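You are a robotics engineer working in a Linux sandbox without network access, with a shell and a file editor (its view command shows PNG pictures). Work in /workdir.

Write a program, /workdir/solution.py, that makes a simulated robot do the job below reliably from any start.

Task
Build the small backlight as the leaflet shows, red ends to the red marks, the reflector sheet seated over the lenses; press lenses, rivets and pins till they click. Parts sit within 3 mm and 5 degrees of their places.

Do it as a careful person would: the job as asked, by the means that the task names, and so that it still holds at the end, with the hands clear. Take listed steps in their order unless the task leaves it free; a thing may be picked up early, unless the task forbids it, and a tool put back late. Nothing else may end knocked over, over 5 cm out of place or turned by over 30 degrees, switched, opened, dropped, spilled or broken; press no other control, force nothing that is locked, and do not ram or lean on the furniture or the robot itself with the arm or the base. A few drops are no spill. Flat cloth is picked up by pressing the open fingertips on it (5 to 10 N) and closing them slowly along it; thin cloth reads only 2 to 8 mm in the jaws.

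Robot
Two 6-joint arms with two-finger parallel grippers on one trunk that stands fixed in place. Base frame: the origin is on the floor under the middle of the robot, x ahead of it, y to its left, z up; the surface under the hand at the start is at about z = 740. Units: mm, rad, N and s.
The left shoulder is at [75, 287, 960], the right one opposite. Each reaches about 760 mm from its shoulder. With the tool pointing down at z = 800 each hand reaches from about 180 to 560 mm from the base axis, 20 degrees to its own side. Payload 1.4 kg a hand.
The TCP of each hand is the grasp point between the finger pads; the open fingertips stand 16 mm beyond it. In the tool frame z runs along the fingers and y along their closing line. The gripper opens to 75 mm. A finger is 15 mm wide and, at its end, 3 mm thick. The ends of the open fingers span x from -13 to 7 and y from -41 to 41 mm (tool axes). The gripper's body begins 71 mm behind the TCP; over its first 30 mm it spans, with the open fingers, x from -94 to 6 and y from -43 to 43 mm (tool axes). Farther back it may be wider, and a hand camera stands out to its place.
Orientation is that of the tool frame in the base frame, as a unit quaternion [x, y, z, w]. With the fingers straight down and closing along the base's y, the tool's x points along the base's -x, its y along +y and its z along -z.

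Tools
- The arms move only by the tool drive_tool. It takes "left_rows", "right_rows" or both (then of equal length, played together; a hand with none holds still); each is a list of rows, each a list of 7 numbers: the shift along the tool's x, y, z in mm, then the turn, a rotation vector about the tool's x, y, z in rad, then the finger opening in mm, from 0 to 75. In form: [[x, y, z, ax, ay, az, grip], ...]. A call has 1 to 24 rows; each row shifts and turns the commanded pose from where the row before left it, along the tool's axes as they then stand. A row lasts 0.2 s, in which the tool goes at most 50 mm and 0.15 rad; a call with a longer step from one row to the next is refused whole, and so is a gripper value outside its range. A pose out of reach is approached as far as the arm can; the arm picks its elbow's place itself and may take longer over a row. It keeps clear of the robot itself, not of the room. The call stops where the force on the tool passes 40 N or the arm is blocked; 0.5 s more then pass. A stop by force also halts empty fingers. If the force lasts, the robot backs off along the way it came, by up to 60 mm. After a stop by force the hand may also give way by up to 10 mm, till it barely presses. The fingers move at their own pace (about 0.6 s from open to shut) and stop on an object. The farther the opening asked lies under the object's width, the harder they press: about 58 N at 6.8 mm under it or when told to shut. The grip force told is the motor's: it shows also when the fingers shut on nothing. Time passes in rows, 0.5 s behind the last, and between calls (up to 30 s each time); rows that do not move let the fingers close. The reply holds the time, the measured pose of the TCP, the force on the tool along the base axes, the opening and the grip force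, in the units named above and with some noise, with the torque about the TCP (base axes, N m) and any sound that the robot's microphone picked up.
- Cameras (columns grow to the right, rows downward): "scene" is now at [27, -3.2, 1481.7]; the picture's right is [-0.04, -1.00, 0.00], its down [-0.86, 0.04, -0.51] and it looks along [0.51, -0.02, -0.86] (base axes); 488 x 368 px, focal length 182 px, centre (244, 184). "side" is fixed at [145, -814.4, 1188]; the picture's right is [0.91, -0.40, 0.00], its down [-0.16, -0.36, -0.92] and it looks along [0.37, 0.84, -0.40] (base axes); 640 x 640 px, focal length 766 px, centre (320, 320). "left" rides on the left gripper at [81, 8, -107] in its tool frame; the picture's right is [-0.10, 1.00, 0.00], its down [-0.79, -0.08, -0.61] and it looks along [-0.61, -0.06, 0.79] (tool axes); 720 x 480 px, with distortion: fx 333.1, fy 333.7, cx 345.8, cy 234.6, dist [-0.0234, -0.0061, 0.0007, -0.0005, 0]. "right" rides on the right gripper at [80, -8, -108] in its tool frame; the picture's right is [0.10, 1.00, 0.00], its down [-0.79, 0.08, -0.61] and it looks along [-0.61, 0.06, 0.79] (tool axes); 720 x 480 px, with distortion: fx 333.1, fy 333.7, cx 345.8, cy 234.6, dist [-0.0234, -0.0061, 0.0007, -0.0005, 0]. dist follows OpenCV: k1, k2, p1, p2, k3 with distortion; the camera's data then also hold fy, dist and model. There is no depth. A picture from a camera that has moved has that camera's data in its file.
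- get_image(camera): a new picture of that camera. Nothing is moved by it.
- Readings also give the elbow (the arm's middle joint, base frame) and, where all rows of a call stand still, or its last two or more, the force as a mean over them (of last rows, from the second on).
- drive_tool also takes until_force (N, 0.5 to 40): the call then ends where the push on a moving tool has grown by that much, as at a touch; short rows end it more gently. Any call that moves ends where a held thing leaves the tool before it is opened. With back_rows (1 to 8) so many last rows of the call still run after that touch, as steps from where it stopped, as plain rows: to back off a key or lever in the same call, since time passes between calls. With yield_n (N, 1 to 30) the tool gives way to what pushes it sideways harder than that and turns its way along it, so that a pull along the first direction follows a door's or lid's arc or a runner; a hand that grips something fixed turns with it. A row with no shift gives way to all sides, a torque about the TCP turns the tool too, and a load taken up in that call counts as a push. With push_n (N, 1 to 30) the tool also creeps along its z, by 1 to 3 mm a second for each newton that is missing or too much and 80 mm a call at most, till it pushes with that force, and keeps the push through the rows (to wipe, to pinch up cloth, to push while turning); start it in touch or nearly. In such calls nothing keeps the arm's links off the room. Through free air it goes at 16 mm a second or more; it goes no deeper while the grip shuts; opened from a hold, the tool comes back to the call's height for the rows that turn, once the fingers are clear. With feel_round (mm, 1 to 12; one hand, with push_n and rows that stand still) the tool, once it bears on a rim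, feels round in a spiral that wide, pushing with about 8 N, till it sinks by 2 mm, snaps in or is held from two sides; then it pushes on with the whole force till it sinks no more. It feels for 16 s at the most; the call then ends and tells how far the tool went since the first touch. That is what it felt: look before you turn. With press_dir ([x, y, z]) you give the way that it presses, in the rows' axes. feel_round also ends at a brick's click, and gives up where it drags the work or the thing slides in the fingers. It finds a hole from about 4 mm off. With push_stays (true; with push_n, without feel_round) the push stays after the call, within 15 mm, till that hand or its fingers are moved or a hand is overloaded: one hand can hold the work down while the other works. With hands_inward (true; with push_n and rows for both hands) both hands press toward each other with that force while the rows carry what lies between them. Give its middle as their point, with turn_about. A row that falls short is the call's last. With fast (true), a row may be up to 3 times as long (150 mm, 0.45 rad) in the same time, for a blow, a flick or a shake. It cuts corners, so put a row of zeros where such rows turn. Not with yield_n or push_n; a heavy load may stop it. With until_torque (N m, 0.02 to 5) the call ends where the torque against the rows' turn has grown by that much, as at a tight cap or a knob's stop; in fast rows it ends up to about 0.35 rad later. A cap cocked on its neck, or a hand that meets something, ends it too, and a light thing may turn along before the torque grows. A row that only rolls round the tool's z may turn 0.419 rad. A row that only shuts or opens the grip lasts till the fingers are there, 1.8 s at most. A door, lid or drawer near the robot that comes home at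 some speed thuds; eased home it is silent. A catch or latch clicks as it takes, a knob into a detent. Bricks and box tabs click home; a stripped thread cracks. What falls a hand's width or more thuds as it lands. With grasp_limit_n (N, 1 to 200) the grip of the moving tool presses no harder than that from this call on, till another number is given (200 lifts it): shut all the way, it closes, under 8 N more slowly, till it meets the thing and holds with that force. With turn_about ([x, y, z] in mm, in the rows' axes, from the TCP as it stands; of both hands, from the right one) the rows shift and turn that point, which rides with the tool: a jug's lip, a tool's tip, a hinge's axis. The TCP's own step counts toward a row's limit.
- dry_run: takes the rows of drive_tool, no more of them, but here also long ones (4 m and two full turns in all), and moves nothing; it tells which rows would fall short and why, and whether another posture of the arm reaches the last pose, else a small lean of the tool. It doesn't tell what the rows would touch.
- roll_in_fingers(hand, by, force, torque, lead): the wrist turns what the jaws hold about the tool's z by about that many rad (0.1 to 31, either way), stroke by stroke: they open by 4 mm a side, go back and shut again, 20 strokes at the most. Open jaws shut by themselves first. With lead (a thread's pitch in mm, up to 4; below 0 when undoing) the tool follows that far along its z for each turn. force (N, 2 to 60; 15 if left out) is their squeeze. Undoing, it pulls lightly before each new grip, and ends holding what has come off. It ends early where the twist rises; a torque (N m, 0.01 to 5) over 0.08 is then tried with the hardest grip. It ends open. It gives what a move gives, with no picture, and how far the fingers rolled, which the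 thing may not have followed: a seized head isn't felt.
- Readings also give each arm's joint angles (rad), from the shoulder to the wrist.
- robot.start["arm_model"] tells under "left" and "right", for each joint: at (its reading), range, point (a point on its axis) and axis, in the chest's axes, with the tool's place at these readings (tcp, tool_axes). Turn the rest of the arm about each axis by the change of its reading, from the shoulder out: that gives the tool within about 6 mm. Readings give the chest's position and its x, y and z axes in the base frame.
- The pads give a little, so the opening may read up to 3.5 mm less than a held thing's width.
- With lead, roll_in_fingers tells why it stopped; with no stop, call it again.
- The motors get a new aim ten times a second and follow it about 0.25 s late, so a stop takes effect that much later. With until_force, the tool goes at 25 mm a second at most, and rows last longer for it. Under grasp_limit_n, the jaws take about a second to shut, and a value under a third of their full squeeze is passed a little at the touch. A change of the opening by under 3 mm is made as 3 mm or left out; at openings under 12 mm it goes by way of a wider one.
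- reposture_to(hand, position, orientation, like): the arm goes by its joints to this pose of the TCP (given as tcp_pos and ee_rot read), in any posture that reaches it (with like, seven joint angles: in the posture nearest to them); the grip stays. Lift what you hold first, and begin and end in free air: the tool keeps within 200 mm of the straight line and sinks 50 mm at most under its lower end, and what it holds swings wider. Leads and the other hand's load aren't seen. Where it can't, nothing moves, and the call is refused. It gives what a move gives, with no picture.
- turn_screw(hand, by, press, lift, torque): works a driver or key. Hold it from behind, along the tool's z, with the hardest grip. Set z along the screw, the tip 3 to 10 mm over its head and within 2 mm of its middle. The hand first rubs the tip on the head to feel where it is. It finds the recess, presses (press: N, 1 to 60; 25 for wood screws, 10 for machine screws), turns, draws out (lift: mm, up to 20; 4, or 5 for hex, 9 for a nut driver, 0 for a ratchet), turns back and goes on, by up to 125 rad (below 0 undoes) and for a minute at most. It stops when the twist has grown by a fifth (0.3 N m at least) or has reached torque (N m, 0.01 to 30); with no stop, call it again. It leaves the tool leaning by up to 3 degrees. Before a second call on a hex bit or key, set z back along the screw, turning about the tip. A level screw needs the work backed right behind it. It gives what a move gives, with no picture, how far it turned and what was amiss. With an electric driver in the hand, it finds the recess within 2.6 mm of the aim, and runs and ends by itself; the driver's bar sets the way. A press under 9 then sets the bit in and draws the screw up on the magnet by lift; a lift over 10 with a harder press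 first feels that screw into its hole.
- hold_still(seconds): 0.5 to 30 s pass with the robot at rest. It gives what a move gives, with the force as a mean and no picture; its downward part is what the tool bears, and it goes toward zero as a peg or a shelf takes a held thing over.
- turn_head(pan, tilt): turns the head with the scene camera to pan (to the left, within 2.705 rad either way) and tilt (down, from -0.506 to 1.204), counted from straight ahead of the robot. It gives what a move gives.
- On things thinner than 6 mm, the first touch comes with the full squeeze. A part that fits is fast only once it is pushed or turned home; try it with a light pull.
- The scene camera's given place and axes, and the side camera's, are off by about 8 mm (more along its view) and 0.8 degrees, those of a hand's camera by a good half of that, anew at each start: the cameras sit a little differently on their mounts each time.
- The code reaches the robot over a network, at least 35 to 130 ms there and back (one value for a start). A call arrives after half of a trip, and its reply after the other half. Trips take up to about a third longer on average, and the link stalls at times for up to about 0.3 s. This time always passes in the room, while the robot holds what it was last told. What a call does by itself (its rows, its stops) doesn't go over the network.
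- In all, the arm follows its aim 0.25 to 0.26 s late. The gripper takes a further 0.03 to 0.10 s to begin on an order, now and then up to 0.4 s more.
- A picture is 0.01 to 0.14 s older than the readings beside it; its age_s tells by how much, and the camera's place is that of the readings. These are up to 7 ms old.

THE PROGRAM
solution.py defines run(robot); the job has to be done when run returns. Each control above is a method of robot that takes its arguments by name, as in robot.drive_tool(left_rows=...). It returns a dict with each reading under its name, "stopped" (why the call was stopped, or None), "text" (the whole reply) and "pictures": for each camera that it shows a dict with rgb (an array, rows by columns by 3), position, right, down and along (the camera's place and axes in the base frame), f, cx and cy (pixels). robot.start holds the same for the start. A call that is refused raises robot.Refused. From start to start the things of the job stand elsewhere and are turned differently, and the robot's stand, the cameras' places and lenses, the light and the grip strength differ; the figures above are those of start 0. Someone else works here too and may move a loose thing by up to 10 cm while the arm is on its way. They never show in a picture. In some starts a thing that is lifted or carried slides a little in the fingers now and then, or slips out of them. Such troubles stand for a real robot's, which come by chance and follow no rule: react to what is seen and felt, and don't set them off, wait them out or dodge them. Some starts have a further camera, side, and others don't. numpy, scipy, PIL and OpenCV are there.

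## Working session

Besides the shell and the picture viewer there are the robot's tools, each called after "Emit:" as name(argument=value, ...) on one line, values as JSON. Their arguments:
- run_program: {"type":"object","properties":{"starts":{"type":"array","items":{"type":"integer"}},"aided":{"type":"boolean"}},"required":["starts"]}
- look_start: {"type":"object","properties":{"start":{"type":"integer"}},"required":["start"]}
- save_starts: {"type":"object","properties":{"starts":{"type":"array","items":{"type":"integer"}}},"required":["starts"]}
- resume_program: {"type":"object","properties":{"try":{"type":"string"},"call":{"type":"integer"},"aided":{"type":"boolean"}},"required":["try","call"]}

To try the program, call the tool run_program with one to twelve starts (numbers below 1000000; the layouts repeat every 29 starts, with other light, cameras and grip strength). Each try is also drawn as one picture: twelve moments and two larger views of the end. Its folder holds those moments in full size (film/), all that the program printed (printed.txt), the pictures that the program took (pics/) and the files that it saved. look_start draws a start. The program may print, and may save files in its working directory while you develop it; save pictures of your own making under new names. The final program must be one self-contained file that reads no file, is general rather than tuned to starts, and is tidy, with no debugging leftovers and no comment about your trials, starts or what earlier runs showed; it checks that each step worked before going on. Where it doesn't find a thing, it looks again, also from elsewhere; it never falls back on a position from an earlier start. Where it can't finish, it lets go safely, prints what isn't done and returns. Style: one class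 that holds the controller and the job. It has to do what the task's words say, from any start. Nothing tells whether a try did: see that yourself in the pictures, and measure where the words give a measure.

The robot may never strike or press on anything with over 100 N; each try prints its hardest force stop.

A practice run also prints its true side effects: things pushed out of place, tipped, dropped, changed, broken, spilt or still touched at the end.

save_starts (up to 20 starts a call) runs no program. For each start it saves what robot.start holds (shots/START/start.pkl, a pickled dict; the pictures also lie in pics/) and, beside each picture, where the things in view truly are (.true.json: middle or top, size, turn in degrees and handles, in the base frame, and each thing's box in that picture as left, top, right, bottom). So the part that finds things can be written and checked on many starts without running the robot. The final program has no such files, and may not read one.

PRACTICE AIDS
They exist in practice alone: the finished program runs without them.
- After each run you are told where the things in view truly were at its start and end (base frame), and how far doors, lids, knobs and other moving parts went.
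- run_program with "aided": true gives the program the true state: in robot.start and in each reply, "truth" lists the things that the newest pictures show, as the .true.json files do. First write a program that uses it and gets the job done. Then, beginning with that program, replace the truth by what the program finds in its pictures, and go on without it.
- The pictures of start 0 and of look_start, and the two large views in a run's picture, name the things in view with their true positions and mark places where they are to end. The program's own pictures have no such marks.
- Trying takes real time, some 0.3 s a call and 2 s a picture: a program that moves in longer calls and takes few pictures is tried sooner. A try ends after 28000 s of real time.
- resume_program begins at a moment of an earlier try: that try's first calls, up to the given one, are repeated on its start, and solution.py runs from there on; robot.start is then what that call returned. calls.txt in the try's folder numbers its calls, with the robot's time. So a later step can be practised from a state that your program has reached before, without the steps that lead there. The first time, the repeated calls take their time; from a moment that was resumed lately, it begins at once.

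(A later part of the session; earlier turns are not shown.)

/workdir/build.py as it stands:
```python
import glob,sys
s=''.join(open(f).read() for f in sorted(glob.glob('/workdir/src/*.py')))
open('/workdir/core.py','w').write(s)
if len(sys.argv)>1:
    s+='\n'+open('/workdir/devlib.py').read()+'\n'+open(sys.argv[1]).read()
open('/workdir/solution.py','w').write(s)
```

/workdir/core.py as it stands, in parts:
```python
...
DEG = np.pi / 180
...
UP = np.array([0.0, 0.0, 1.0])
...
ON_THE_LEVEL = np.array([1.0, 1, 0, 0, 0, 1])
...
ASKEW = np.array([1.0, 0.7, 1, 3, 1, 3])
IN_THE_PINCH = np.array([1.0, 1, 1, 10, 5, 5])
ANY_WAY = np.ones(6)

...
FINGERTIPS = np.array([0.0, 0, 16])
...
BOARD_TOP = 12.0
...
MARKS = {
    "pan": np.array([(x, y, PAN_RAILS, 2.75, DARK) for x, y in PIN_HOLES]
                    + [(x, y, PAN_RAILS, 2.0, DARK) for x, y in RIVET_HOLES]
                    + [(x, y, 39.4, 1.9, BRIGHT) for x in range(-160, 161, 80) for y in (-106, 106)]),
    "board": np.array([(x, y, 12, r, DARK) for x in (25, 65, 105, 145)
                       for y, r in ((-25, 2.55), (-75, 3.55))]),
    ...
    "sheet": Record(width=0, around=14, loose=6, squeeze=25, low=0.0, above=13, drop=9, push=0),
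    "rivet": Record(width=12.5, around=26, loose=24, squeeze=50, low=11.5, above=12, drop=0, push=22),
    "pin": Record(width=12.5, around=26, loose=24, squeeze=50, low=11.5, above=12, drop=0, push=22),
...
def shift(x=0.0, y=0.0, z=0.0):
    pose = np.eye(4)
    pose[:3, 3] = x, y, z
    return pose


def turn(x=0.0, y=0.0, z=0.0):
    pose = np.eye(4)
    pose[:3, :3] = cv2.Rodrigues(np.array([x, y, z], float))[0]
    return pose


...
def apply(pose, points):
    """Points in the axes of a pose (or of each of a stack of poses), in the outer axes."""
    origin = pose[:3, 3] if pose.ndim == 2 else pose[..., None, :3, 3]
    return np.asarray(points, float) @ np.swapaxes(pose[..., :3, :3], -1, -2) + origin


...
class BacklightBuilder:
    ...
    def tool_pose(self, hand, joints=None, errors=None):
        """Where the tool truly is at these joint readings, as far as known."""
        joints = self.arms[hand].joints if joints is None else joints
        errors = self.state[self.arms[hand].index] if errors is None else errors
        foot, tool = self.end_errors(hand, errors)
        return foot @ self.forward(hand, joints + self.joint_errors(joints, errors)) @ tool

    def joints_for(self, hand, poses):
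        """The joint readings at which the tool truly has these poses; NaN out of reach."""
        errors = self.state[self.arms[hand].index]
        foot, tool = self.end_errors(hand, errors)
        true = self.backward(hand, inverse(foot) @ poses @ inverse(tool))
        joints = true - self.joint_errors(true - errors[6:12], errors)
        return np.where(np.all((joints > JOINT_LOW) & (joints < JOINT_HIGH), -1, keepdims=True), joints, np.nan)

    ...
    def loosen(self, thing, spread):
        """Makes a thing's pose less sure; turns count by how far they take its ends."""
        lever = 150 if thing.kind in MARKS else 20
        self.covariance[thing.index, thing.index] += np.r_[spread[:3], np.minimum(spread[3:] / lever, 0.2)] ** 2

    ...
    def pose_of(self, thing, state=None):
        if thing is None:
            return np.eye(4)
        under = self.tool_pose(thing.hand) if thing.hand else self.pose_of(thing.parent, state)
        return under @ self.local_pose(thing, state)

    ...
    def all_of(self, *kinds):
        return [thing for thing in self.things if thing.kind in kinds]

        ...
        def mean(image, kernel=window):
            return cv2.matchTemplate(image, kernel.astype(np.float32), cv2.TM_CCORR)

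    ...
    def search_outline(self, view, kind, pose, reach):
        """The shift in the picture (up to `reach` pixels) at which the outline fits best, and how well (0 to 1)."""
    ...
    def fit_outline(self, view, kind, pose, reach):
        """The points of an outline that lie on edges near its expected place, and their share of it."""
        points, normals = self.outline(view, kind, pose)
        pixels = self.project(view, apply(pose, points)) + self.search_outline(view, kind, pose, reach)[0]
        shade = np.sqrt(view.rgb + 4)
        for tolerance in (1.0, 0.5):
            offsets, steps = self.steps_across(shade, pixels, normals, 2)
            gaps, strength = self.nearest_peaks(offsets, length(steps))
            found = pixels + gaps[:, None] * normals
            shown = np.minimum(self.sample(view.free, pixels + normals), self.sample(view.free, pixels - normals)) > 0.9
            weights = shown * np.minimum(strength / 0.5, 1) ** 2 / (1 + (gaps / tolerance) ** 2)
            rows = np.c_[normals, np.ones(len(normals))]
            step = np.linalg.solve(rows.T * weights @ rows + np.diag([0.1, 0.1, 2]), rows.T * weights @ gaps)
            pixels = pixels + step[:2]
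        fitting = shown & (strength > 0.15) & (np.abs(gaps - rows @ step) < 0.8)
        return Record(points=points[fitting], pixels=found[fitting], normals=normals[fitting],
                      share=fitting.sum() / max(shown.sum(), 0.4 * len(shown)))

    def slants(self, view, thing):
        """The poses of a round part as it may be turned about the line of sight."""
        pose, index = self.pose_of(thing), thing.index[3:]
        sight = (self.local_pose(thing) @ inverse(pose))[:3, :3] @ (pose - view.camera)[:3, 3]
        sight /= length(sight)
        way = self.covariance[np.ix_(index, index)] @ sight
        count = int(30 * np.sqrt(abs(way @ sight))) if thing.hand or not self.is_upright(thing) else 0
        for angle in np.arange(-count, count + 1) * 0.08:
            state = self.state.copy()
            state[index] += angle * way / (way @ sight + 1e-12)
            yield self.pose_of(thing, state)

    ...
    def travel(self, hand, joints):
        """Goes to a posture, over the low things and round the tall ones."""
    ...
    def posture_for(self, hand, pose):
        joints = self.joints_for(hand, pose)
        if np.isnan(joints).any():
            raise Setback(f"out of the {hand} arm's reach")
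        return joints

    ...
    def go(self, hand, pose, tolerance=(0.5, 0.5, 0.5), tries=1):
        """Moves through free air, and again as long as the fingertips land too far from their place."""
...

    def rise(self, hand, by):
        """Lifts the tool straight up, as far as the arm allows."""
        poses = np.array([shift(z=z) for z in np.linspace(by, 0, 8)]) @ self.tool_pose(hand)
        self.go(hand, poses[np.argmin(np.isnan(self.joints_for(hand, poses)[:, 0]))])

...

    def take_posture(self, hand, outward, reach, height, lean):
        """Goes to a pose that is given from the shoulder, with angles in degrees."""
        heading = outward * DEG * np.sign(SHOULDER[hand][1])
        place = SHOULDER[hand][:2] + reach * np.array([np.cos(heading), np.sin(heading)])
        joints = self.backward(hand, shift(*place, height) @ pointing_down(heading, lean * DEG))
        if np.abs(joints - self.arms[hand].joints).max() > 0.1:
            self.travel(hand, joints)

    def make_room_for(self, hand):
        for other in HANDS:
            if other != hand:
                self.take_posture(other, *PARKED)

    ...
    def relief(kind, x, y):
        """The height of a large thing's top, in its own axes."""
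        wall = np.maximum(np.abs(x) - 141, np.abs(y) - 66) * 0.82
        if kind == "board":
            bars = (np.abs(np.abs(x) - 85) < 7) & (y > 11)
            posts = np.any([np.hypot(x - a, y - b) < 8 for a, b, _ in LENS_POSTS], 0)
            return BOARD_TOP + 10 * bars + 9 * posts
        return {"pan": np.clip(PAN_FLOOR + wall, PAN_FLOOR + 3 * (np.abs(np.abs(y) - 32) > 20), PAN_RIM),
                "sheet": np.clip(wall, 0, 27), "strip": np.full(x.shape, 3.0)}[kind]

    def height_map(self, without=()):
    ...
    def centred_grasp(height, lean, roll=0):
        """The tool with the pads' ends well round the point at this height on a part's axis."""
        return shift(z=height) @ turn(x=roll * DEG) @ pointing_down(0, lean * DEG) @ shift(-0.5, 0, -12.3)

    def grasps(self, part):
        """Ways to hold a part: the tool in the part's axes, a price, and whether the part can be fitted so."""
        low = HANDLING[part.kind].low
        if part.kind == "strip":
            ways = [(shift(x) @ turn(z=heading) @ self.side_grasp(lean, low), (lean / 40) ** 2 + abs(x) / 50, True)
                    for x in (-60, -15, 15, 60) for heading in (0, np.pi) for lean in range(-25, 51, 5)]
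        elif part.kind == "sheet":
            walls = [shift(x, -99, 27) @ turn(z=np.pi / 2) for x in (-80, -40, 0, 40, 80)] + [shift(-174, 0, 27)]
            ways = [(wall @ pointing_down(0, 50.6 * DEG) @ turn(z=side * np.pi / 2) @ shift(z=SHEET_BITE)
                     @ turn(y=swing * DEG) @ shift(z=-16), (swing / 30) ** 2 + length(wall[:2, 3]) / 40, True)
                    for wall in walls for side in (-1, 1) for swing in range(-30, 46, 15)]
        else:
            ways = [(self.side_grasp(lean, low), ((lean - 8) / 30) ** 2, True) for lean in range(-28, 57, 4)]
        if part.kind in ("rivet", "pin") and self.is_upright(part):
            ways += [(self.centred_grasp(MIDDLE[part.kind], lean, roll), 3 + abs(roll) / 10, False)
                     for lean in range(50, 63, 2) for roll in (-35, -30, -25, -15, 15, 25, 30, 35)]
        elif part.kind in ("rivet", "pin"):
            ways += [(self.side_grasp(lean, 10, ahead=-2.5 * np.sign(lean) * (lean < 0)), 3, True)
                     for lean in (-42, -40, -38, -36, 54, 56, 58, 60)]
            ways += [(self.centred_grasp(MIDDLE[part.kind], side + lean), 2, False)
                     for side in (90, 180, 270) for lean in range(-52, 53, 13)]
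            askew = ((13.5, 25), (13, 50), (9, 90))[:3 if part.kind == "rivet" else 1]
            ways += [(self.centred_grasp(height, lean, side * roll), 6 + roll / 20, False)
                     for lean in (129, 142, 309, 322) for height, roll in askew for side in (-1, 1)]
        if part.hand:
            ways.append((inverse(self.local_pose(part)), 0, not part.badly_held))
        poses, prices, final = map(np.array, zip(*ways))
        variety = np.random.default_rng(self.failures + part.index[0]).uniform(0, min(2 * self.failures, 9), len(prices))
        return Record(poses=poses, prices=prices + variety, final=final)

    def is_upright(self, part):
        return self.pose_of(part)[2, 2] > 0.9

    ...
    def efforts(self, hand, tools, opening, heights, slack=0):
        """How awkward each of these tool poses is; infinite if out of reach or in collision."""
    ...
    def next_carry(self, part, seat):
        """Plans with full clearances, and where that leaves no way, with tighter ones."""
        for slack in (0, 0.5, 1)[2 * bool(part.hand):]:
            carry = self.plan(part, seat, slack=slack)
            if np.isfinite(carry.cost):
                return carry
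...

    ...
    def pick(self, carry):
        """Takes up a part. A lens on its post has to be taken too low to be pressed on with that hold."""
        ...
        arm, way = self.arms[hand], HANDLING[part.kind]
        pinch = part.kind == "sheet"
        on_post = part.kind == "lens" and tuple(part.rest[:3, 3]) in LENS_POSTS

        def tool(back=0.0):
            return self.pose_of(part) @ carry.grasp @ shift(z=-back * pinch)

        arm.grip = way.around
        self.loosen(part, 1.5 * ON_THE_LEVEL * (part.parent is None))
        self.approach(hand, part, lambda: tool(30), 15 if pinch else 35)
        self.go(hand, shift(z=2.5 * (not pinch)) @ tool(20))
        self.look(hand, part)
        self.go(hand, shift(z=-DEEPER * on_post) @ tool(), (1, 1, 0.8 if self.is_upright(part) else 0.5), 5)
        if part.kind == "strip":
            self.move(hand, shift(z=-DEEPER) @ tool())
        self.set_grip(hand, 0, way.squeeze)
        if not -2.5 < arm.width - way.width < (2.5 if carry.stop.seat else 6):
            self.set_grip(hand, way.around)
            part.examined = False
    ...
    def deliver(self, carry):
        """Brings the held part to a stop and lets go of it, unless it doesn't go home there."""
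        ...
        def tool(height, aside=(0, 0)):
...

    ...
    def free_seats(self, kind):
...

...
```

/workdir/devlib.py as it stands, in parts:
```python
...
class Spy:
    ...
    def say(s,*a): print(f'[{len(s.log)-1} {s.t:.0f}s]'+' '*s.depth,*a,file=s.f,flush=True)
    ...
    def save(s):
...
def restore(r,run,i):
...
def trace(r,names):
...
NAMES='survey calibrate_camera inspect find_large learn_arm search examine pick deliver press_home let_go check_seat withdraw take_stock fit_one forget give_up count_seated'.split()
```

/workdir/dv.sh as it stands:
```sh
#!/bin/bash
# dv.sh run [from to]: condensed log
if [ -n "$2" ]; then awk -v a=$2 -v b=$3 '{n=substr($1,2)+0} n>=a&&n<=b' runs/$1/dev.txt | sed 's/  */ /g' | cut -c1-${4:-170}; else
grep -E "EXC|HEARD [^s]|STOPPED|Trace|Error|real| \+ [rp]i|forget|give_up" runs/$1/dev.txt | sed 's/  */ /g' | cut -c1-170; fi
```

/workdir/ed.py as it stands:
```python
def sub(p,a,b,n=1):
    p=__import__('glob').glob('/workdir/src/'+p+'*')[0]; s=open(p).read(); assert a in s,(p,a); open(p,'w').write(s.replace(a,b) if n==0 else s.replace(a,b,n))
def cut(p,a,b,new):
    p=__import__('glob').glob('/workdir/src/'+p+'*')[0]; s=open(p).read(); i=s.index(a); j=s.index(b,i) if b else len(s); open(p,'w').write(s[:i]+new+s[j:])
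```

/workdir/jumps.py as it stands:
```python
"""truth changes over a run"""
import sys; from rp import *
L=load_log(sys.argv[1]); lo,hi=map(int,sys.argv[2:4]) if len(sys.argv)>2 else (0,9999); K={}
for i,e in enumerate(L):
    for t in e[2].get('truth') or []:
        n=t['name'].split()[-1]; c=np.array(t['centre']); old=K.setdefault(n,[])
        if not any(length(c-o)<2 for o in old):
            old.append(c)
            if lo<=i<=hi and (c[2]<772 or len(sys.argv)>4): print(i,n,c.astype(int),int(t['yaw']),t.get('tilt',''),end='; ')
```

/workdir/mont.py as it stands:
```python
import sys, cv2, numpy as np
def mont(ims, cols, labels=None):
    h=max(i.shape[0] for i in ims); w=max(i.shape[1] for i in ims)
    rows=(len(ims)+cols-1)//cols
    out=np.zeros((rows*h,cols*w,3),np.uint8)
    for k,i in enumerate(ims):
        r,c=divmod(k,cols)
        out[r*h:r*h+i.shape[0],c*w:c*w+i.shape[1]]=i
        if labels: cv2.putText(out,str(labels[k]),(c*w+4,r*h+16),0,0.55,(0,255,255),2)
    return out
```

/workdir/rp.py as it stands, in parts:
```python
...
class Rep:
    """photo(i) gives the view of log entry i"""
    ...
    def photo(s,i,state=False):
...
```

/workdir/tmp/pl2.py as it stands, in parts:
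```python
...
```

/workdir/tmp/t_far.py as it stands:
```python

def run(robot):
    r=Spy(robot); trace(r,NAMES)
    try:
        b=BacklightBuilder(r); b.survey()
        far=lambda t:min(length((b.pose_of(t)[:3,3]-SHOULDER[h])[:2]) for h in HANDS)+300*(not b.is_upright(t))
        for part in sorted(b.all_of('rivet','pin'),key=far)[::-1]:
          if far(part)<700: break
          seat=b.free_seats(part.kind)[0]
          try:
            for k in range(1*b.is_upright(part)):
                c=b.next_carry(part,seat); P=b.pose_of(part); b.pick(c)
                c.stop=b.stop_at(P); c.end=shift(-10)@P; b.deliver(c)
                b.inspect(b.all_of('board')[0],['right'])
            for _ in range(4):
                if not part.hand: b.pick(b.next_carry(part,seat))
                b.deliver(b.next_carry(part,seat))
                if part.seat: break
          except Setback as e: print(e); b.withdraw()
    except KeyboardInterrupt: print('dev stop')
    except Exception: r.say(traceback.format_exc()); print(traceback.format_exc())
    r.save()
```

```bash
cd /workdir; ./dv.sh 017_start33 26 170 130 | grep -v "look \(left\|right\) [a-z]" ; python3 jumps.py 017_start33 10 200; echo; ./dv.sh 017_start51 60 170 130 | grep -v "look \(left\|right\) [a-z]"; python3 jumps.py 017_start51 10 200
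```

```text
[26 53s] search ['lens', 'rivet', 'pin']
[29 60s] examine [ 765. -119. 752.]
[31 66s] look right 
[33 69s] look right 
[33 69s] + rivet#22[ 769.5 -123.4 740. ]y0t0
[33 69s] examine [351. -7. 752.]
[37 77s] + rivet#23[353.4 -8.5 740. ]y0t0
[37 77s] examine [ 467. -291. 752.]
[41 86s] + pin#24[ 397. -310.1 740. ]y0t0
[41 86s] + rivet#25[ 465.3 -296. 740. ]y0t0
[43 90s] examine [432.4 -31.4 753.5]
[47 97s] + rivet#26[433.2 -30.4 740. ]y0t0
[47 97s] examine [645.8 -28.9 753.5]
[51 105s] + pin#27[647.4 -28.6 740. ]y0t0
[53 109s] examine [ 788. -325.1 753.5]
[57 114s] + pin#28[ 786.5 -324.2 740. ]y0t0
[57 114s] examine [638.7 109.7 753.5]
[62 127s] + pin#29[638.2 109.1 740. ]y0t0
[62 127s] pick right pin#28[ 788.7 -324.6 740. ]y-0t0 cost22.4 lean59 -> [363. 217. 740.]
[65 139s] look right ('pin', True) pin#29:65/0.33/d0.2 pin#29:63/0.37/d0.6 rivet#22:73/0.34/d2.4 pin#28:77/0.32/d1.4
[66 141s] mv [ 790.8 -323.4 754.5] miss [ 0.7 -0.6 0.1] F [0.79 0.1 0.32] w 25.8
[67 141s] look right ('pin', True) pin#28:61/0.50/d1.9
[68 143s] mv [ 791.1 -323.9 752. ] miss [ 0.6 -0.2 1.2] F [-1.45 -0.34 1.31] w 25.8
[69 144s] mv [ 791.1 -323.9 752. ] miss [ 1.2 -0.1 1.2] F [ 3.1 -0.23 0.62] w 25.8
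[70 145s] mv [ 791.1 -323.9 752. ] miss [ 0.6 -0.4 1. ] F [-6.09 -0.28 1.72] w 25.8
[71 146s] mv [ 791.1 -323.9 752. ] miss [ 0.9 -0. 1. ] F [ 3.53 -0.56 1.95] w 25.8
[72 148s] mv [ 791.1 -323.9 752. ] miss [ 0.3 -0.8 1. ] F [-4.31 -0.38 1.54] w 25.8
[73 149s] grip (0, 50) 14.2 [ 791.4 -323.7 752.5]
[74 150s] mv [ 791.4 -323.7 792.5] miss [-1.5 0.4 -5.3] F [ 0.17 0.15 -1.37] w 14.1
[75 150s] load w 14.1 [ -0.06 -0.32 0.22 6.24 0.17 -11.67] pin#28:41/0.19/d3.3
[75 150s] deliver right pin#28[ 787.5 -330.1 774.4]y-1t13 cost22.4 lean59 -> [ 779. -325. 740.]
[77 152s] load w 14.1 [ 0.11 -0.2 0.19 5.28 1.72 -11.67] pin#28:47/0.25/d0.5
[78 155s] mv [ 782. -323.2 757.5] miss [-1. 0.3 -1.1] F [2.63 0.22 0.1 ] w 14.1
[79 156s] mv [ 782. -323.2 753. ] miss [ 0.4 -0.2 0.7] F [-5.08 0.47 1.01] w 14.1
[80 157s] mv [ 782. -323.2 751. ] miss [ 1.5 -0.2 2.1] F [ 9.1 -1.8 -1.7] w 14.1
[80 157s] let_go right [ 778.7 -324.6 740. ] None
[81 158s] grip (24,) 24.2 [ 782.8 -323.1 752.2]
[82 159s] mv [ 782.8 -323.1 787.2] miss [-0.1 -0.2 -2.8] F [ 2.19 0.17 -1.27] w 24.2
[82 159s] inspect board#11[ 516.1 -160.6 740. ]y1t0 ['right']
[84 162s] look right ('board', True) strip#12:6/0.14/d0.5 strip#13:5/0.14/d0.2 pin#27:63/0.30/d0.1 pin#28:69/0.22/d2.5 board#11:8/
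[84 162s] pick right pin#28[ 779.7 -324.4 740. ]y-0t0 cost20.1 lean58 -> [363. 219. 740.]
[86 166s] look right ('pin', True) rivet#22:72/0.31/d0.9 pin#28:76/0.34/d0.9
[87 168s] mv [ 783.4 -323. 754.4] miss [ 0.8 1.1 -1.3] F [-1.95 -0.63 0.96] w 27.0
[88 168s] look right ('pin', True) pin#28:75/0.40/d1.2
[89 170s] mv [ 783.4 -322.9 751.9] miss [ 1. -0.4 1.6] F [ 1.87 -0.14 1.99] w 27.0
[90 171s] mv [ 783.4 -322.9 751.9] miss [ 0.8 -0.2 1.6] F [ 4.4 -0.26 0.7 ] w 27.0
[91 172s] mv [ 783.4 -322.9 751.9] miss [ 0.8 -0.2 1.6] F [ 3.12 -0.34 0.66] w 27.0
[92 173s] mv [ 783.4 -322.9 751.9] miss [0.8 0. 1.4] F [3.42 0.19 2.66] w 27.0
[93 174s] mv [ 783.4 -322.9 751.9] miss [0.6 0.1 1.3] F [-6.2 0.57 1.97] w 27.0
[94 175s] grip (0, 50) 14.2 [ 784. -322.2 752. ]
[95 177s] mv [ 784. -322.2 792. ] miss [-2.1 0.7 -5.2] F [ 2.05 -0.19 -1.98] w 14.2
[96 177s] load w 14.2 [0. 0. 0. 0. 0. 0.]
[96 177s] deliver right pin#28[ 777.4 -322.9 773.9]y-0t1 cost10.4 lean58 -> [363. 219. 740.]
[98 183s] load w 14.2 [0. 0. 0. 0. 0. 0.]
[99 185s] mv [365.2 222.6 757.1] miss [0.6 0.3 1.6] F [-0.77 -1.44 0.51] w 14.2
[100 187s] mv [365.2 222.6 752.6] miss [-0.5 1. 0.5] F [-0.46 -0.39 2.02] w 14.2
[101 187s] mv [365.2 222.6 750.6] miss [0.5 0.3 0.1] F [-0.1 0. 2.3] w 14.2
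[101 187s] let_go right [363. 219. 740.] None
[102 188s] grip (24,) 24.2 [365.5 223.5 751.1]
[103 190s] mv [365.5 223.5 786.1] miss [ 0.3 0. -0.9] F [ 1.43 2.23 -1.81] w 24.2
[103 190s] pick left pin#28[363. 219. 740.]y40t0 cost0.2 lean12 -> (-125.0, 0.0, 3.5)
[107 201s] look left ('pin', False) pan#9:7/0.09/d0.4 lens#20:51/0.22/d0.2 rivet#23:71/0.34/d0.4
[107 201s] inspect pin#28[363. 219. 740.]y40t0 ['left']
[109 204s] look left ('pin', False) pan#9:7/0.18/d0.8 sheet#10:4/0.12/d0.3 lens#16:44/0.14/d0.2 lens#18:48/0.14/d0.0 lens#19:45/0.
[111 207s] look left ('pin', False) pan#9:8/0.12/d0.6 sheet#10:7/0.07/d0.4
[113 210s] look left ('pin', False) pan#9:7/0.12/d0.9
[113 210s] EXC RuntimeError('the pin is not where it was')
[113 210s] withdraw
[113 210s] forget pin#28[363. 219. 740.]y40t0
[113 210s] pick right rivet#22[ 766.7 -124.5 740. ]y-1t0 cost22.2 lean61 -> [363. 219. 740.]
[117 222s] look right ('rivet', True) pin#27:66/0.29/d2.5 pin#29:73/0.40/d0.3 rivet#22:80/0.30/d0.2
[118 224s] mv [ 769.3 -122.4 754.5] miss [0.3 0.7 0.9] F [-8.63 -1.8 2.59] w 24.2
[119 224s] look right ('rivet', False)
[120 226s] mv [ 769.3 -122.4 752. ] miss [0.5 0.1 0.8] F [-5.49 -1.36 2.16] w 24.2
[121 227s] mv [ 769.3 -122.4 752. ] miss [0.5 0.3 0.7] F [-6.61 -1.28 2.61] w 24.2
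[122 228s] grip (0, 50) 7.7 [ 772. -122. 755.5]
[123 230s] grip (26,) 25.8 [ 772.5 -122.2 756.4]
[123 230s] EXC RuntimeError('the rivet did not come into the jaws')
[123 230s] withdraw
[124 231s] mv [ 772.5 -122.2 791.4] miss [-1.7 -0.6 -4.7] F [ 7.72 1.38 -2.37] w 25.8
[124 231s] forget rivet#22[ 766.7 -124.7 740. ]y-1t0
[124 231s] real 287 cpu 36
18 pin [ 395 -310  757] 77 0; 18 pin [637 110 757] -114 0; 118 rivet [ 774 -127  747] 53 90; 122 rivet [ 777 -128  750] 101 120; 123 rivet [ 771 -125  750] 129 162; 124 rivet [ 769 -124  749] 130 180; 
[67 148s] examine [581.2 -81.4 753.5]
[71 156s] + pin#28[581.6 -81.6 740. ]y0t0
[99 217s] examine [ 315.6 -171.8 753.5]
[103 225s] + rivet#29[ 315.6 -171.9 740. ]y0t0
[103 225s] pick right rivet#24[ 708.1 -160.2 747. ]y-40t90 cost43.3 lean114 -> [ 425. -341. 747.]
[105 232s] look right ('rivet', True) rivet#29:72/0.10/d0.7 rivet#29:72/0.13/d0.3 pin#23:77/0.35/d1.8 rivet#24:77/0.35/d0.5
[106 234s] mv [ 721.3 -167.6 747.3] miss [-0.3 -0.5 -0.5] F [-2.25 -0.75 1.28] w 25.9
[107 234s] look right ('rivet', True) rivet#24:59/0.71/d1.7
[108 236s] mv [ 721.3 -167.5 744.8] miss [-0.8 -0.5 1. ] F [-3.9 -1.09 3.6 ] w 25.9
[109 237s] mv [ 721.3 -167.5 744.8] miss [-0.5 -0.7 0.8] F [-6.58 -1.45 5.85] w 25.9
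[110 238s] mv [ 721.3 -167.5 744.8] miss [-0.5 -0.5 0.6] F [-3.51 -1.34 6.37] w 25.9
[111 239s] mv [ 721.3 -167.5 744.8] miss [-0.5 -0.5 0.6] F [-3.79 -1.19 6.22] w 25.9
[112 241s] grip (0, 50) 0.0 [ 722.9 -167. 744.9]
[113 242s] grip (26,) 25.7 [ 722.2 -160.4 746.4]
[113 242s] EXC RuntimeError('the rivet did not come into the jaws')
[113 242s] withdraw
[114 243s] mv [ 722.2 -160.4 781.4] miss [ 0.4 0.9 -3.9] F [ 3.96 1.16 -1.3 ] w 25.9
[114 243s] forget rivet#24[ 708.5 -159.8 747. ]y-41t90
[114 243s] pick right pin#23[ 742. -124.8 740. ]y2t0 cost19.3 lean56 -> [381. 169. 740.]
[116 247s] look right ('pin', True) pin#23:71/0.36/d2.8
[117 250s] mv [ 745.2 -123.3 754.3] miss [ 0.5 1.5 -0.1] F [-8.14 -1.06 1.99] w 25.9
[118 250s] look right ('pin', True) pin#23:69/0.29/d1.5
[119 251s] mv [ 745.7 -123.4 751.8] miss [-0. 0.4 0.4] F [-7.88 -0.86 2.25] w 25.9
[120 253s] grip (0, 50) 13.7 [ 745.3 -123.3 750.6]
[121 254s] mv [ 745.3 -123.3 790.6] miss [-1.7 0.4 -4.2] F [ 3.48 0.7 -1.95] w 13.5
[122 254s] look right 
[122 254s] load w 13.5 [ -1.13 -0.52 -0.88 6.71 1.1 -17.69] pin#23:42/0.34/d4.0
[122 254s] deliver right pin#23[ 744.7 -128. 777.2]y9t18 cost19.3 lean56 -> [ 732. -125. 740.]
[122 254s] EXC RuntimeError("out of the right arm's reach")
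[122 254s] withdraw
[123 256s] mv [ 743.9 -123.7 821.4] miss [0.2 0.1 1.3] F [-1.79 -0.07 -0.98] w 13.3
[124 258s] real 321 cpu 45
18 pin [378 -69 757] 125 0; 18 pin [581 -81 757] -93 0; 28 pin [ 742 -124  757] 132 0; 112 rivet [ 743 -156  749] -9 180; 
```

```bash
cd /workdir && python3 sh.py 017_start33 75 96 117 119 -c 240,100,480,260 && cp tmp/m.png tmp/m1.png && python3 sh.py 017_start51 105 107 -c 240,100,480,260 && python3 - <<'E'
import cv2,numpy as np
cv2.imwrite('/workdir/tmp/m.png',cv2.resize(np.vstack([cv2.imread('/workdir/tmp/m1.png'),cv2.imread('/workdir/tmp/m.png')]),None,fx=.8,fy=.8,interpolation=cv2.INTER_AREA))
E
```

```text
(no output)
```

View /workdir/tmp/m.png

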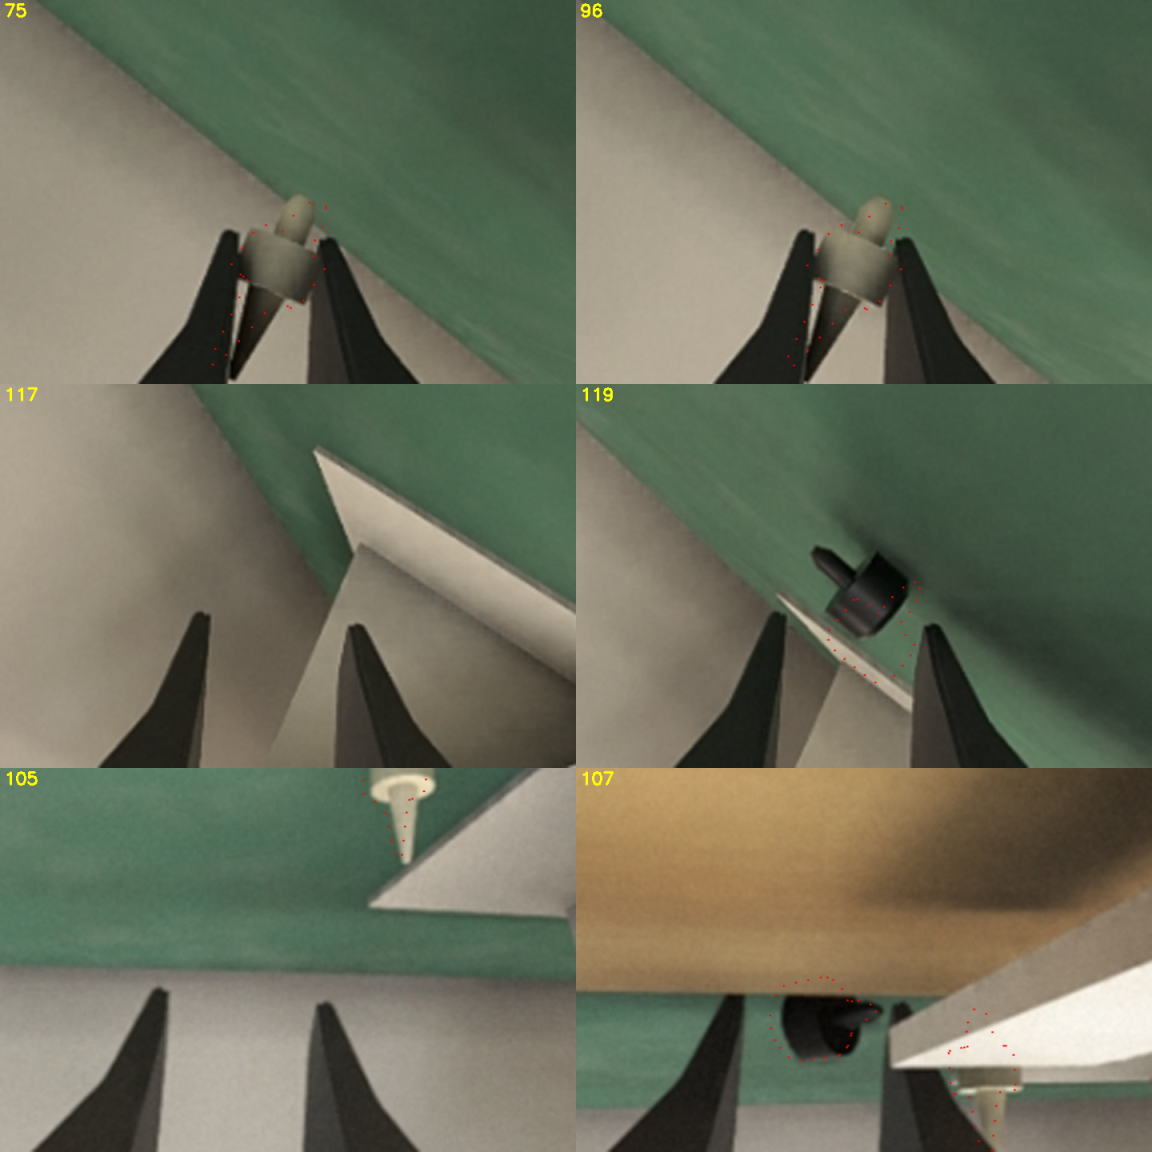

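```bash
cd /workdir && cat > tmp/a1.py <<'E'
import sys; sys.path.insert(0,'/workdir'); sys.path.insert(0,'/workdir/tmp')
from rp import *
from pl2 import desc
R=Rep('017_start33')
for i in (75,96,98):
    v=R.photo(i,True); b=R.b; t=b.arms['right'].held
    b.loosen(t,1.5*ASKEW)
    print(i,[(round(float(b.search_outline(v,'pin',p,20)[1]),2),round(float(b.fit_outline(v,'pin',p,20).share),2)) for p in b.slants(v,t)])
R=Rep('017_start51'); v=R.photo(105,True); b=R.b
b.things=[t for t in b.things if t.kind not in('strip','lens')]
part=[t for t in b.all_of('rivet') if not b.is_upright(t)][0]; H=b.height_map([part]); P=b.pose_of(part)
for ask in (0,10,20,25,30,35,40,50):
    best=[]
    for lean in range(120,146,2):
      for s in(-1,1):
        T=P@np.array([turn(z=a*DEG) for a in range(-20,21,5)])@b.centred_grasp(13.5,lean,s*ask)
        for slack in (0,.5,1):
            e=b.efforts('right',T,26,H,slack)
            if np.isfinite(e.min()): best.append((slack,round(float(e.min()),1),lean,s*ask,int(e.argmin()*5-20)))
    print(ask,sorted(best)[:3])
E
python3 tmp/a1.py
```

```text
75 [(0.27, 0.3), (0.43, 0.35), (0.62, 0.72), (0.49, 0.47), (0.3, 0.31), (0.29, 0.42), (0.28, 0.46), (0.27, 0.33), (0.24, 0.29), (0.19, 0.39), (0.17, 0.35)]
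96 [(0.26, 0.3), (0.33, 0.33), (0.51, 0.51), (0.61, 0.45), (0.32, 0.33), (0.31, 0.43), (0.4, 0.49), (0.44, 0.46), (0.36, 0.28), (0.28, 0.34), (0.17, 0.24)]
98 [(0.22, 0.33), (0.27, 0.25), (0.33, 0.38), (0.34, 0.47), (0.36, 0.34), (0.58, 0.45), (0.62, 0.59), (0.41, 0.64), (0.34, 0.68), (0.3, 0.54), (0.23, 0.44), (0.23, 0.36), (0.17, 0.31), (0.15, 0.29), (0.13, 0.18), (0.13, 0.32), (0.11, 0.24)]
0 [(1, 7.3, 134, 0, 15), (1, 7.3, 134, 0, 15)]
10 [(1, 4.9, 128, -10, 15), (1, 5.3, 130, -10, 15)]
20 [(0.5, 4.5, 130, -20, 10), (0.5, 5.9, 128, -20, 10), (1, 1.9, 128, -20, 15)]
25 [(0, 5.0, 138, -25, 0), (0, 5.4, 136, -25, 0), (0.5, 2.3, 130, -25, 10)]
30 [(0, 2.5, 134, -30, 5), (0, 2.8, 132, -30, 5), (0, 3.5, 136, -30, 0)]
35 [(0, 2.2, 132, -35, 5), (0, 2.3, 134, -35, 5), (0, 2.7, 136, -35, 0)]
40 [(0, 2.0, 132, -40, 5), (0, 2.3, 136, -40, 0), (0, 2.4, 134, -40, 5)]
50 [(0, 1.9, 132, -50, 5), (0, 2.0, 136, -50, 0), (0, 2.1, 140, -50, -5)]
```

```bash
cd /workdir && cat > tmp/e5.py <<'E'
import sys; sys.path.insert(0,'/workdir')
from ed import *
cut('40','    def rise(self','    def take_posture','''    def lifted(self, hand, tool, most, least=0):
        """A tool pose raised as far as the arm allows; open fingers keep to their plane, to clear what is between them."""
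        closing = tool[:3, 1] * (self.arms[hand].grip > 20)
        way = (UP - closing * closing[2]) / max(1 - closing[2] ** 2, 0.5)
        poses = np.array([shift(*height * way) for height in np.linspace(most, least, 8)]) @ tool
        return poses[np.argmin(np.isnan(self.joints_for(hand, poses)[:, 0]))]

    def rise(self, hand, by):
        self.go(hand, self.lifted(hand, self.tool_pose(hand), by))

    def hover(self, hand, tool, above):
        """Travels to above a tool pose, high enough for the camera to look down on the spot."""
        camera = (tool @ self.arms[hand].mount)[2, 3] - apply(tool, FINGERTIPS)[2]
        self.make_room_for(hand)
        self.travel(hand, self.posture_for(hand, self.lifted(hand, tool, max(above, 95 - camera), above)))

''')
sub('60','''        self.go(hand, shift(z=2.5 * (not pinch)) @ tool(20))''','''        self.go(hand, self.lifted(hand, tool(20), 2.5 * (not pinch)))''')
sub('00','around=26, loose=24','around=26, loose=23',0)
cut('45','''            askew = ((13.5''','''        if part.hand:''','''            askew = ((13.5, 14, 5), (13.5, 27, 7), (13.5, 45, 16), (9, 90, 14))[:4 if part.kind == "rivet" else 2]
            ways += [(self.centred_grasp(height, side + lean, sign * roll), price, False) for height, roll, price in askew
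                     for side in (90, 270) for lean in (40, 44, 48, 52) for sign in (-1, 1)]
''')
sub('35','''            rows = np.c_[normals, np.ones(len(normals))]
            step = np.linalg.solve(rows.T * weights @ rows + np.diag([0.1, 0.1, 2]), rows.T * weights @ gaps)
            pixels = pixels + step[:2]''','''            swirl = (pixels - pixels.mean(0))[:, ::-1] * [0.04, -0.04]
            rows = np.c_[normals, (normals * swirl).sum(1), np.ones(len(normals))]
            step = np.linalg.solve(rows.T * weights @ rows + np.diag([0.1, 0.1, 0.3, 2]), rows.T * weights @ gaps)
            pixels = pixels + step[:2] + step[2] * swirl''')
sub('35','int(30 * np.sqrt','int(60 * np.sqrt')
sub('35','* 0.08:','* 0.045:')
E
python3 tmp/e5.py; sed -i '/^R=Rep(.017_start51/,$d' tmp/a1.py; python3 tmp/a1.py; cat > tmp/t_res.py <<'E'

def run(robot):
    r=Spy(robot); trace(r,NAMES)
    try:
        b=restore(r,'017_start51',105)
        part=[t for t in b.all_of('rivet') if not b.is_upright(t)][0]; seat=b.free_seats('rivet')[0]
        for _ in range(4):
            if not part.hand: b.pick(b.next_carry(part,seat))
            b.deliver(b.next_carry(part,seat))
            if part.seat: break
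    except KeyboardInterrupt: print('dev stop')
    except Exception: r.say(traceback.format_exc()); print(traceback.format_exc())
    r.save()
E
python3 build.py tmp/t_res.py
```

```text
75 [(0.2, 0.44), (0.28, 0.39), (0.27, 0.43), (0.31, 0.35), (0.44, 0.53), (0.53, 0.79), (0.63, 0.72), (0.55, 0.83), (0.41, 0.73), (0.31, 0.27), (0.29, 0.5), (0.29, 0.44), (0.29, 0.51), (0.28, 0.47), (0.28, 0.39), (0.28, 0.3), (0.26, 0.33), (0.2, 0.26), (0.19, 0.39), (0.19, 0.38), (0.17, 0.33), (0.17, 0.24), (0.16, 0.2)]
96 [(0.29, 0.25), (0.22, 0.27), (0.26, 0.31), (0.3, 0.27), (0.32, 0.51), (0.42, 0.52), (0.56, 0.68), (0.61, 0.67), (0.52, 0.71), (0.32, 0.27), (0.28, 0.33), (0.31, 0.4), (0.37, 0.51), (0.42, 0.46), (0.44, 0.54), (0.45, 0.48), (0.42, 0.44), (0.33, 0.33), (0.28, 0.36), (0.21, 0.36), (0.18, 0.17), (0.17, 0.19), (0.19, 0.19)]
98 [(0.2, 0.31), (0.2, 0.29), (0.24, 0.36), (0.31, 0.37), (0.25, 0.25), (0.28, 0.34), (0.34, 0.42), (0.33, 0.46), (0.31, 0.43), (0.37, 0.43), (0.46, 0.52), (0.61, 0.64), (0.65, 0.74), (0.54, 0.62), (0.44, 0.74), (0.4, 0.66), (0.34, 0.7), (0.35, 0.58), (0.27, 0.53), (0.25, 0.42), (0.23, 0.38), (0.24, 0.36), (0.22, 0.25), (0.18, 0.38), (0.15, 0.37), (0.15, 0.34), (0.16, 0.16), (0.13, 0.32), (0.11, 0.31), (0.11, 0.33), (0.11, 0.35), (0.11, 0.3), (0.09, 0.2)]
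```

Emit:
resume_program(try="017_start51", call=105, aided=true)

```text
start 51: the program ran to its end; ended at 309 s after 46 calls; force stops 0; side effects: none; picture: runs/018_start51/film.png
truly, at the start (base frame, mm): small backlight pan middle [522.0, 158.0, 759.0], turned -84.0 degrees; short backlight strip middle [505.0, -123.0, 765.0], turned 0.0 degrees; short backlight strip middle [505.0, -173.0, 765.0], turned 0.0 degrees; small reflector sheet middle [580.0, 540.0, 753.0], turned 20.0 degrees; clip-on lens middle [360.0, -230.0, 765.0], turned -90.0 degrees; clip-on lens middle [402.0, -230.0, 765.0], turned -90.0 degrees; clip-on lens middle [444.0, -230.0, 765.0], turned -90.0 degrees; clip-on lens middle [486.0, -230.0, 765.0], turned -90.0 degrees; clip-on lens middle [360.0, -280.0, 765.0], turned -90.0 degrees; clip-on lens middle [402.0, -280.0, 765.0], turned -90.0 degrees; clip-on lens middle [444.0, -280.0, 765.0], turned -90.0 degrees; clip-on lens middle [486.0, -280.0, 765.0], turned -90.0 degrees; push rivet middle [351.0, 18.0, 749.0], turned -30.0 degrees; push rivet middle [315.0, -172.0, 749.0], turned 100.0 degrees; push rivet middle [471.0, -428.0, 749.0], turned 49.0 degrees; push rivet middle [715.0, -166.0, 747.0], turned -131.0 degrees
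truly, at the end (base frame, mm): small backlight pan middle [522.0, 158.0, 759.0], turned -84.0 degrees; short backlight strip middle [505.0, -123.0, 765.0], turned 0.0 degrees; short backlight strip middle [505.0, -173.0, 765.0], turned 0.0 degrees; small reflector sheet middle [580.0, 540.0, 753.0], turned 20.0 degrees; clip-on lens middle [360.0, -230.0, 765.0], turned -90.0 degrees; clip-on lens middle [402.0, -230.0, 765.0], turned -90.0 degrees; clip-on lens middle [444.0, -230.0, 765.0], turned -90.0 degrees; clip-on lens middle [486.0, -230.0, 765.0], turned -90.0 degrees; clip-on lens middle [360.0, -280.0, 765.0], turned -90.0 degrees; clip-on lens middle [402.0, -280.0, 765.0], turned -90.0 degrees; clip-on lens middle [444.0, -280.0, 765.0], turned -90.0 degrees; push rivet middle [351.0, 18.0, 749.0], turned -30.0 degrees; push rivet middle [315.0, -172.0, 749.0], turned 100.0 degrees; push rivet middle [471.0, -428.0, 749.0], turned 49.0 degrees; push rivet middle [379.0, -173.0, 765.0], turned -14.0 degrees; support pin middle [378.0, -69.0, 757.0], turned 125.0 degrees
Traceback (most recent call last):
  File "solution.py", line 1761, in run
    if not part.hand: b.pick(b.next_carry(part,seat))
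                      ~~~~~~^^^^^^^^^^^^^^^^^^^^^^^^^
  File "solution.py", line 1729, in g
    try: return f(b,*a,**k)
                ~^^^^^^^^^^
  File "solution.py", line 1460, in pick
    raise Setback(f"the {part.kind} did not come into the jaws")
RuntimeError: the rivet did not come into the jaws
```

```bash
cd /workdir; ./dv.sh 018_start51 0 170 130 ; python3 jumps.py 018_start51 1 200
```

```text
[1 233s] pick right rivet#24[ 708.1 -160.2 747. ]y-40t90 cost46.1 lean125 -> [355. 212. 747.]
[3 237s] look right ('rivet', True) pin#23:81/0.35/d3.0 rivet#24:79/0.38/d0.6
[4 240s] mv [ 721.8 -169.3 747.2] miss [-0.7 0.3 0.9] F [-0.66 -0.69 1.08] w 25.9
[5 240s] look right ('rivet', True) pin#23:67/0.28/d2.3 rivet#24:64/0.43/d0.2
[6 241s] mv [ 722. -168.9 744.7] miss [0.7 0.2 2.1] F [-3.49 -0.81 3.82] w 25.9
[7 243s] mv [ 722. -168.9 744.7] miss [ 0.8 -0.8 1.5] F [3.29 1.39 4.87] w 26.1
[8 244s] mv [ 722. -168.9 744.7] miss [ 0.5 -0.2 1.4] F [-4.18 -1.25 4.86] w 26.1
[9 245s] mv [ 722. -168.9 744.7] miss [ 0.7 -1.4 1.3] F [-6.02 -1.02 5.23] w 26.1
[10 246s] mv [ 722. -168.9 744.7] miss [ 0.6 -0.6 1.3] F [-4.08 -0.79 4.22] w 25.9
[11 248s] grip (0, 50) 14.0 [ 722.7 -169.2 745.8]
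[12 249s] mv [ 722.7 -169.2 785.8] miss [-2.2 0.8 -5.9] F [ 2.26 0.56 -1.37] w 14.0
[13 249s] look right pin#23:74/0.37/d1.4
[13 249s] load w 14.0 [ 0.15 -0.37 0.27 5.9 -1.74 -3.5 ] rivet#24:40/0.14/d1.5
[13 249s] deliver right rivet#24[ 705.8 -157.9 778.8]y-99t86 cost25.9 lean120 -> [ 415. -338. 747.]
[15 254s] look right board#11:3/0.09/d0.8 lens#17:77/0.40/d0.3 lens#19:93/0.18/d0.0 lens#21:73/0.22/d0.0 pin#27:81/0.22/d0.1
[15 254s] load w 14.0 [ 0.1 -0.35 1.06 0.35 -1.38 0.56] rivet#24:48/0.38/d0.6
[16 257s] mv [ 416.4 -353.5 750.8] miss [0.6 0.7 0.3] F [-2.59 -1.21 0.83] w 14.0
[17 258s] mv [ 416.4 -353.5 746.3] miss [-0.4 -0.4 -0.1] F [ 0.54 -0.26 1.55] w 14.0
[18 259s] mv [ 416.4 -353.5 744.3] miss [-0.5 -0.2 1.3] F [-2.9 -0.5 6.7] w 14.0
[18 259s] let_go right [ 415. -337.5 747. ] None
[19 261s] grip (23,) 22.9 [ 413. -355.7 747.4]
[20 262s] mv [ 423.5 -349.7 782.4] miss [ 0.2 -1.1 -0.4] F [ 2.14 0.41 -1.66] w 23.0
[20 262s] pick right rivet#24[ 415. -337.5 747. ]y180t90 cost22.8 lean60 -> [ 379. -173. 765.]
[22 267s] look right ('rivet', True) board#11:3/0.10/d1.6 lens#15:71/0.11/d0.2 lens#17:55/0.21/d0.1 lens#19:79/0.29/d0.0 lens#21:7
[23 270s] mv [ 404.5 -352.8 747. ] miss [-0.5 0.4 -0.3] F [-0.16 0.37 0.96] w 25.9
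[24 270s] look right ('rivet', True) lens#21:84/0.24/d1.0 pin#27:61/0.33/d0.5 rivet#24:75/0.31/d0.1
[25 272s] mv [ 404.6 -352.8 744.5] miss [ 0.2 0.7 -0.1] F [-2.14 1.67 1.51] w 25.9
[26 273s] grip (0, 50) 12.2 [ 404.8 -352.9 744.6]
[27 274s] mv [ 404.8 -352.9 784.6] miss [ 0.2 -1. -0.7] F [ 0.07 0.27 -1.21] w 12.2
[28 274s] look right board#11:3/0.08/d0.8 lens#15:50/0.18/d0.6 lens#17:60/0.17/d0.1 lens#19:57/0.20/d0.0 lens#21:68/0.21/d0.0 pin#
[28 274s] load w 12.2 [-0.52 -0.07 -0.1 -0.02 -0.56 0.01] rivet#24:49/0.15/d0.6
[28 274s] deliver right rivet#24[ 405. -339.7 785.5]y-179t90 cost17.7 lean59 -> [ 381. -173. 765.]
[30 281s] look right lens#18:71/0.22/d1.0 lens#19:71/0.19/d0.1 lens#20:69/0.20/d0.1 lens#21:67/0.13/d0.0 rivet#22:59/0.41/d0.1 pin
[30 281s] load w 12.2 [-0.91 -0.05 0.16 -0.06 -1.71 0.08] rivet#24:51/0.50/d0.7
[31 284s] mv [ 382.6 -173.8 783.8] miss [ 0.7 -0.8 0. ] F [-0.87 -0.53 1.54] w 12.2
[32 285s] mv [ 382.6 -173.8 779.3] miss [-0.5 -0.8 -0.5] F [-0.38 -0.03 1.14] w 12.2
[33 286s] mv [ 382.6 -173.8 777.3] miss [-0.2 -0.2 -0.2] F [-0.3 -1.2 1.3] w 12.2
[33 286s] let_go right [ 381. -173. 765.] None
[34 287s] grip (23,) 23.2 [ 382.5 -173.8 777.4]
[35 289s] mv [ 382.5 -173.8 812.4] miss [-0.2 0.6 -0.9] F [-0.06 -0.99 -1.22] w 23.2
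[35 289s] pick left rivet#24[ 381. -173. 765.]y-60t0 cost1.0 lean32 -> (-70.0, -59.0, 3.5)
[39 300s] look left ('rivet', True) board#11:3/0.12/d0.8 strip#12:6/0.27/d0.2 strip#13:4/0.18/d0.0 lens#14:63/0.25/d0.2 lens#15:68
[40 302s] mv [ 377.8 -167.9 781.6] miss [0.6 0.2 0.9] F [-0.46 0.56 0.92] w 26.3
[41 302s] look left ('rivet', False) strip#12:5/0.18/d1.2 lens#14:71/0.38/d0.2 lens#15:70/0.23/d0.1 lens#16:54/0.28/d0.1 lens#19:6
[42 304s] mv [ 377.8 -167.9 779.1] miss [0.9 0.5 0.6] F [0.42 0.14 1.49] w 26.3
[43 306s] mv [ 377.8 -167.9 779.1] miss [0.9 0.5 0.5] F [0.07 0.28 0.74] w 26.3
[44 307s] mv [ 377.8 -167.9 779.1] miss [ 0.5 -0.1 -0.6] F [-0.78 1.39 0.2 ] w 26.3
[45 308s] grip (0, 50) 0.0 [ 378.2 -166.9 777.3]
[46 309s] grip (26,) 25.9 [ 378.5 -168.3 778.5]
[46 309s] EXC RuntimeError('the rivet did not come into the jaws')
[46 309s] Traceback (most recent call last):
 File "solution.py", line 1761, in run
 if not part.hand: b.pick(b.next_carry(part,seat))
 ~~~~~~^^^^^^^^^^^^^^^^^^^^^^^^^
 File "solution.py", line 1729, in g
 try: return f(b,*a,**k)
 ~^^^^^^^^^^
 File "solution.py", line 1460, in pick
 raise Setback(f"the {part.kind} did not come into the jaws")
RuntimeError: the rivet did not come into the jaws

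[46 309s] real 110 cpu 13
16 rivet [ 415 -348  753] 179 91; 17 rivet [ 414 -348  748] 179 91; 19 rivet [ 403 -348  747] 0 90; 34 rivet [ 379 -173  765] -14 0; 
```

```bash
cd /workdir && cat > tmp/e6.py <<'E'
import sys; sys.path.insert(0,'/workdir')
from ed import *
sub('60','1.5 * ON_THE_LEVEL * (part.parent is None))','1.2 * ANY_SHIFT * (part.parent is None))')
sub('00','ANY_WAY =','ANY_SHIFT = np.array([1.0, 1, 1, 0, 0, 0])\nANY_WAY =')
sub('45','''            return BOARD_TOP + 10 * bars + 9 * posts''','''            holes = np.any([np.hypot(x - a, y - b) < 4 for a, b in MARKS[kind][:, :2]], 0)
            return BOARD_TOP + 10 * bars + 9 * posts - holes''')
E
python3 tmp/e6.py; sed -i 's/range(1\*b.is_upright(part))/range(0)/; s/far(part)<700/far(part)<690/' tmp/t_far.py; python3 build.py tmp/t_far.py
```

```text
(no output)
```

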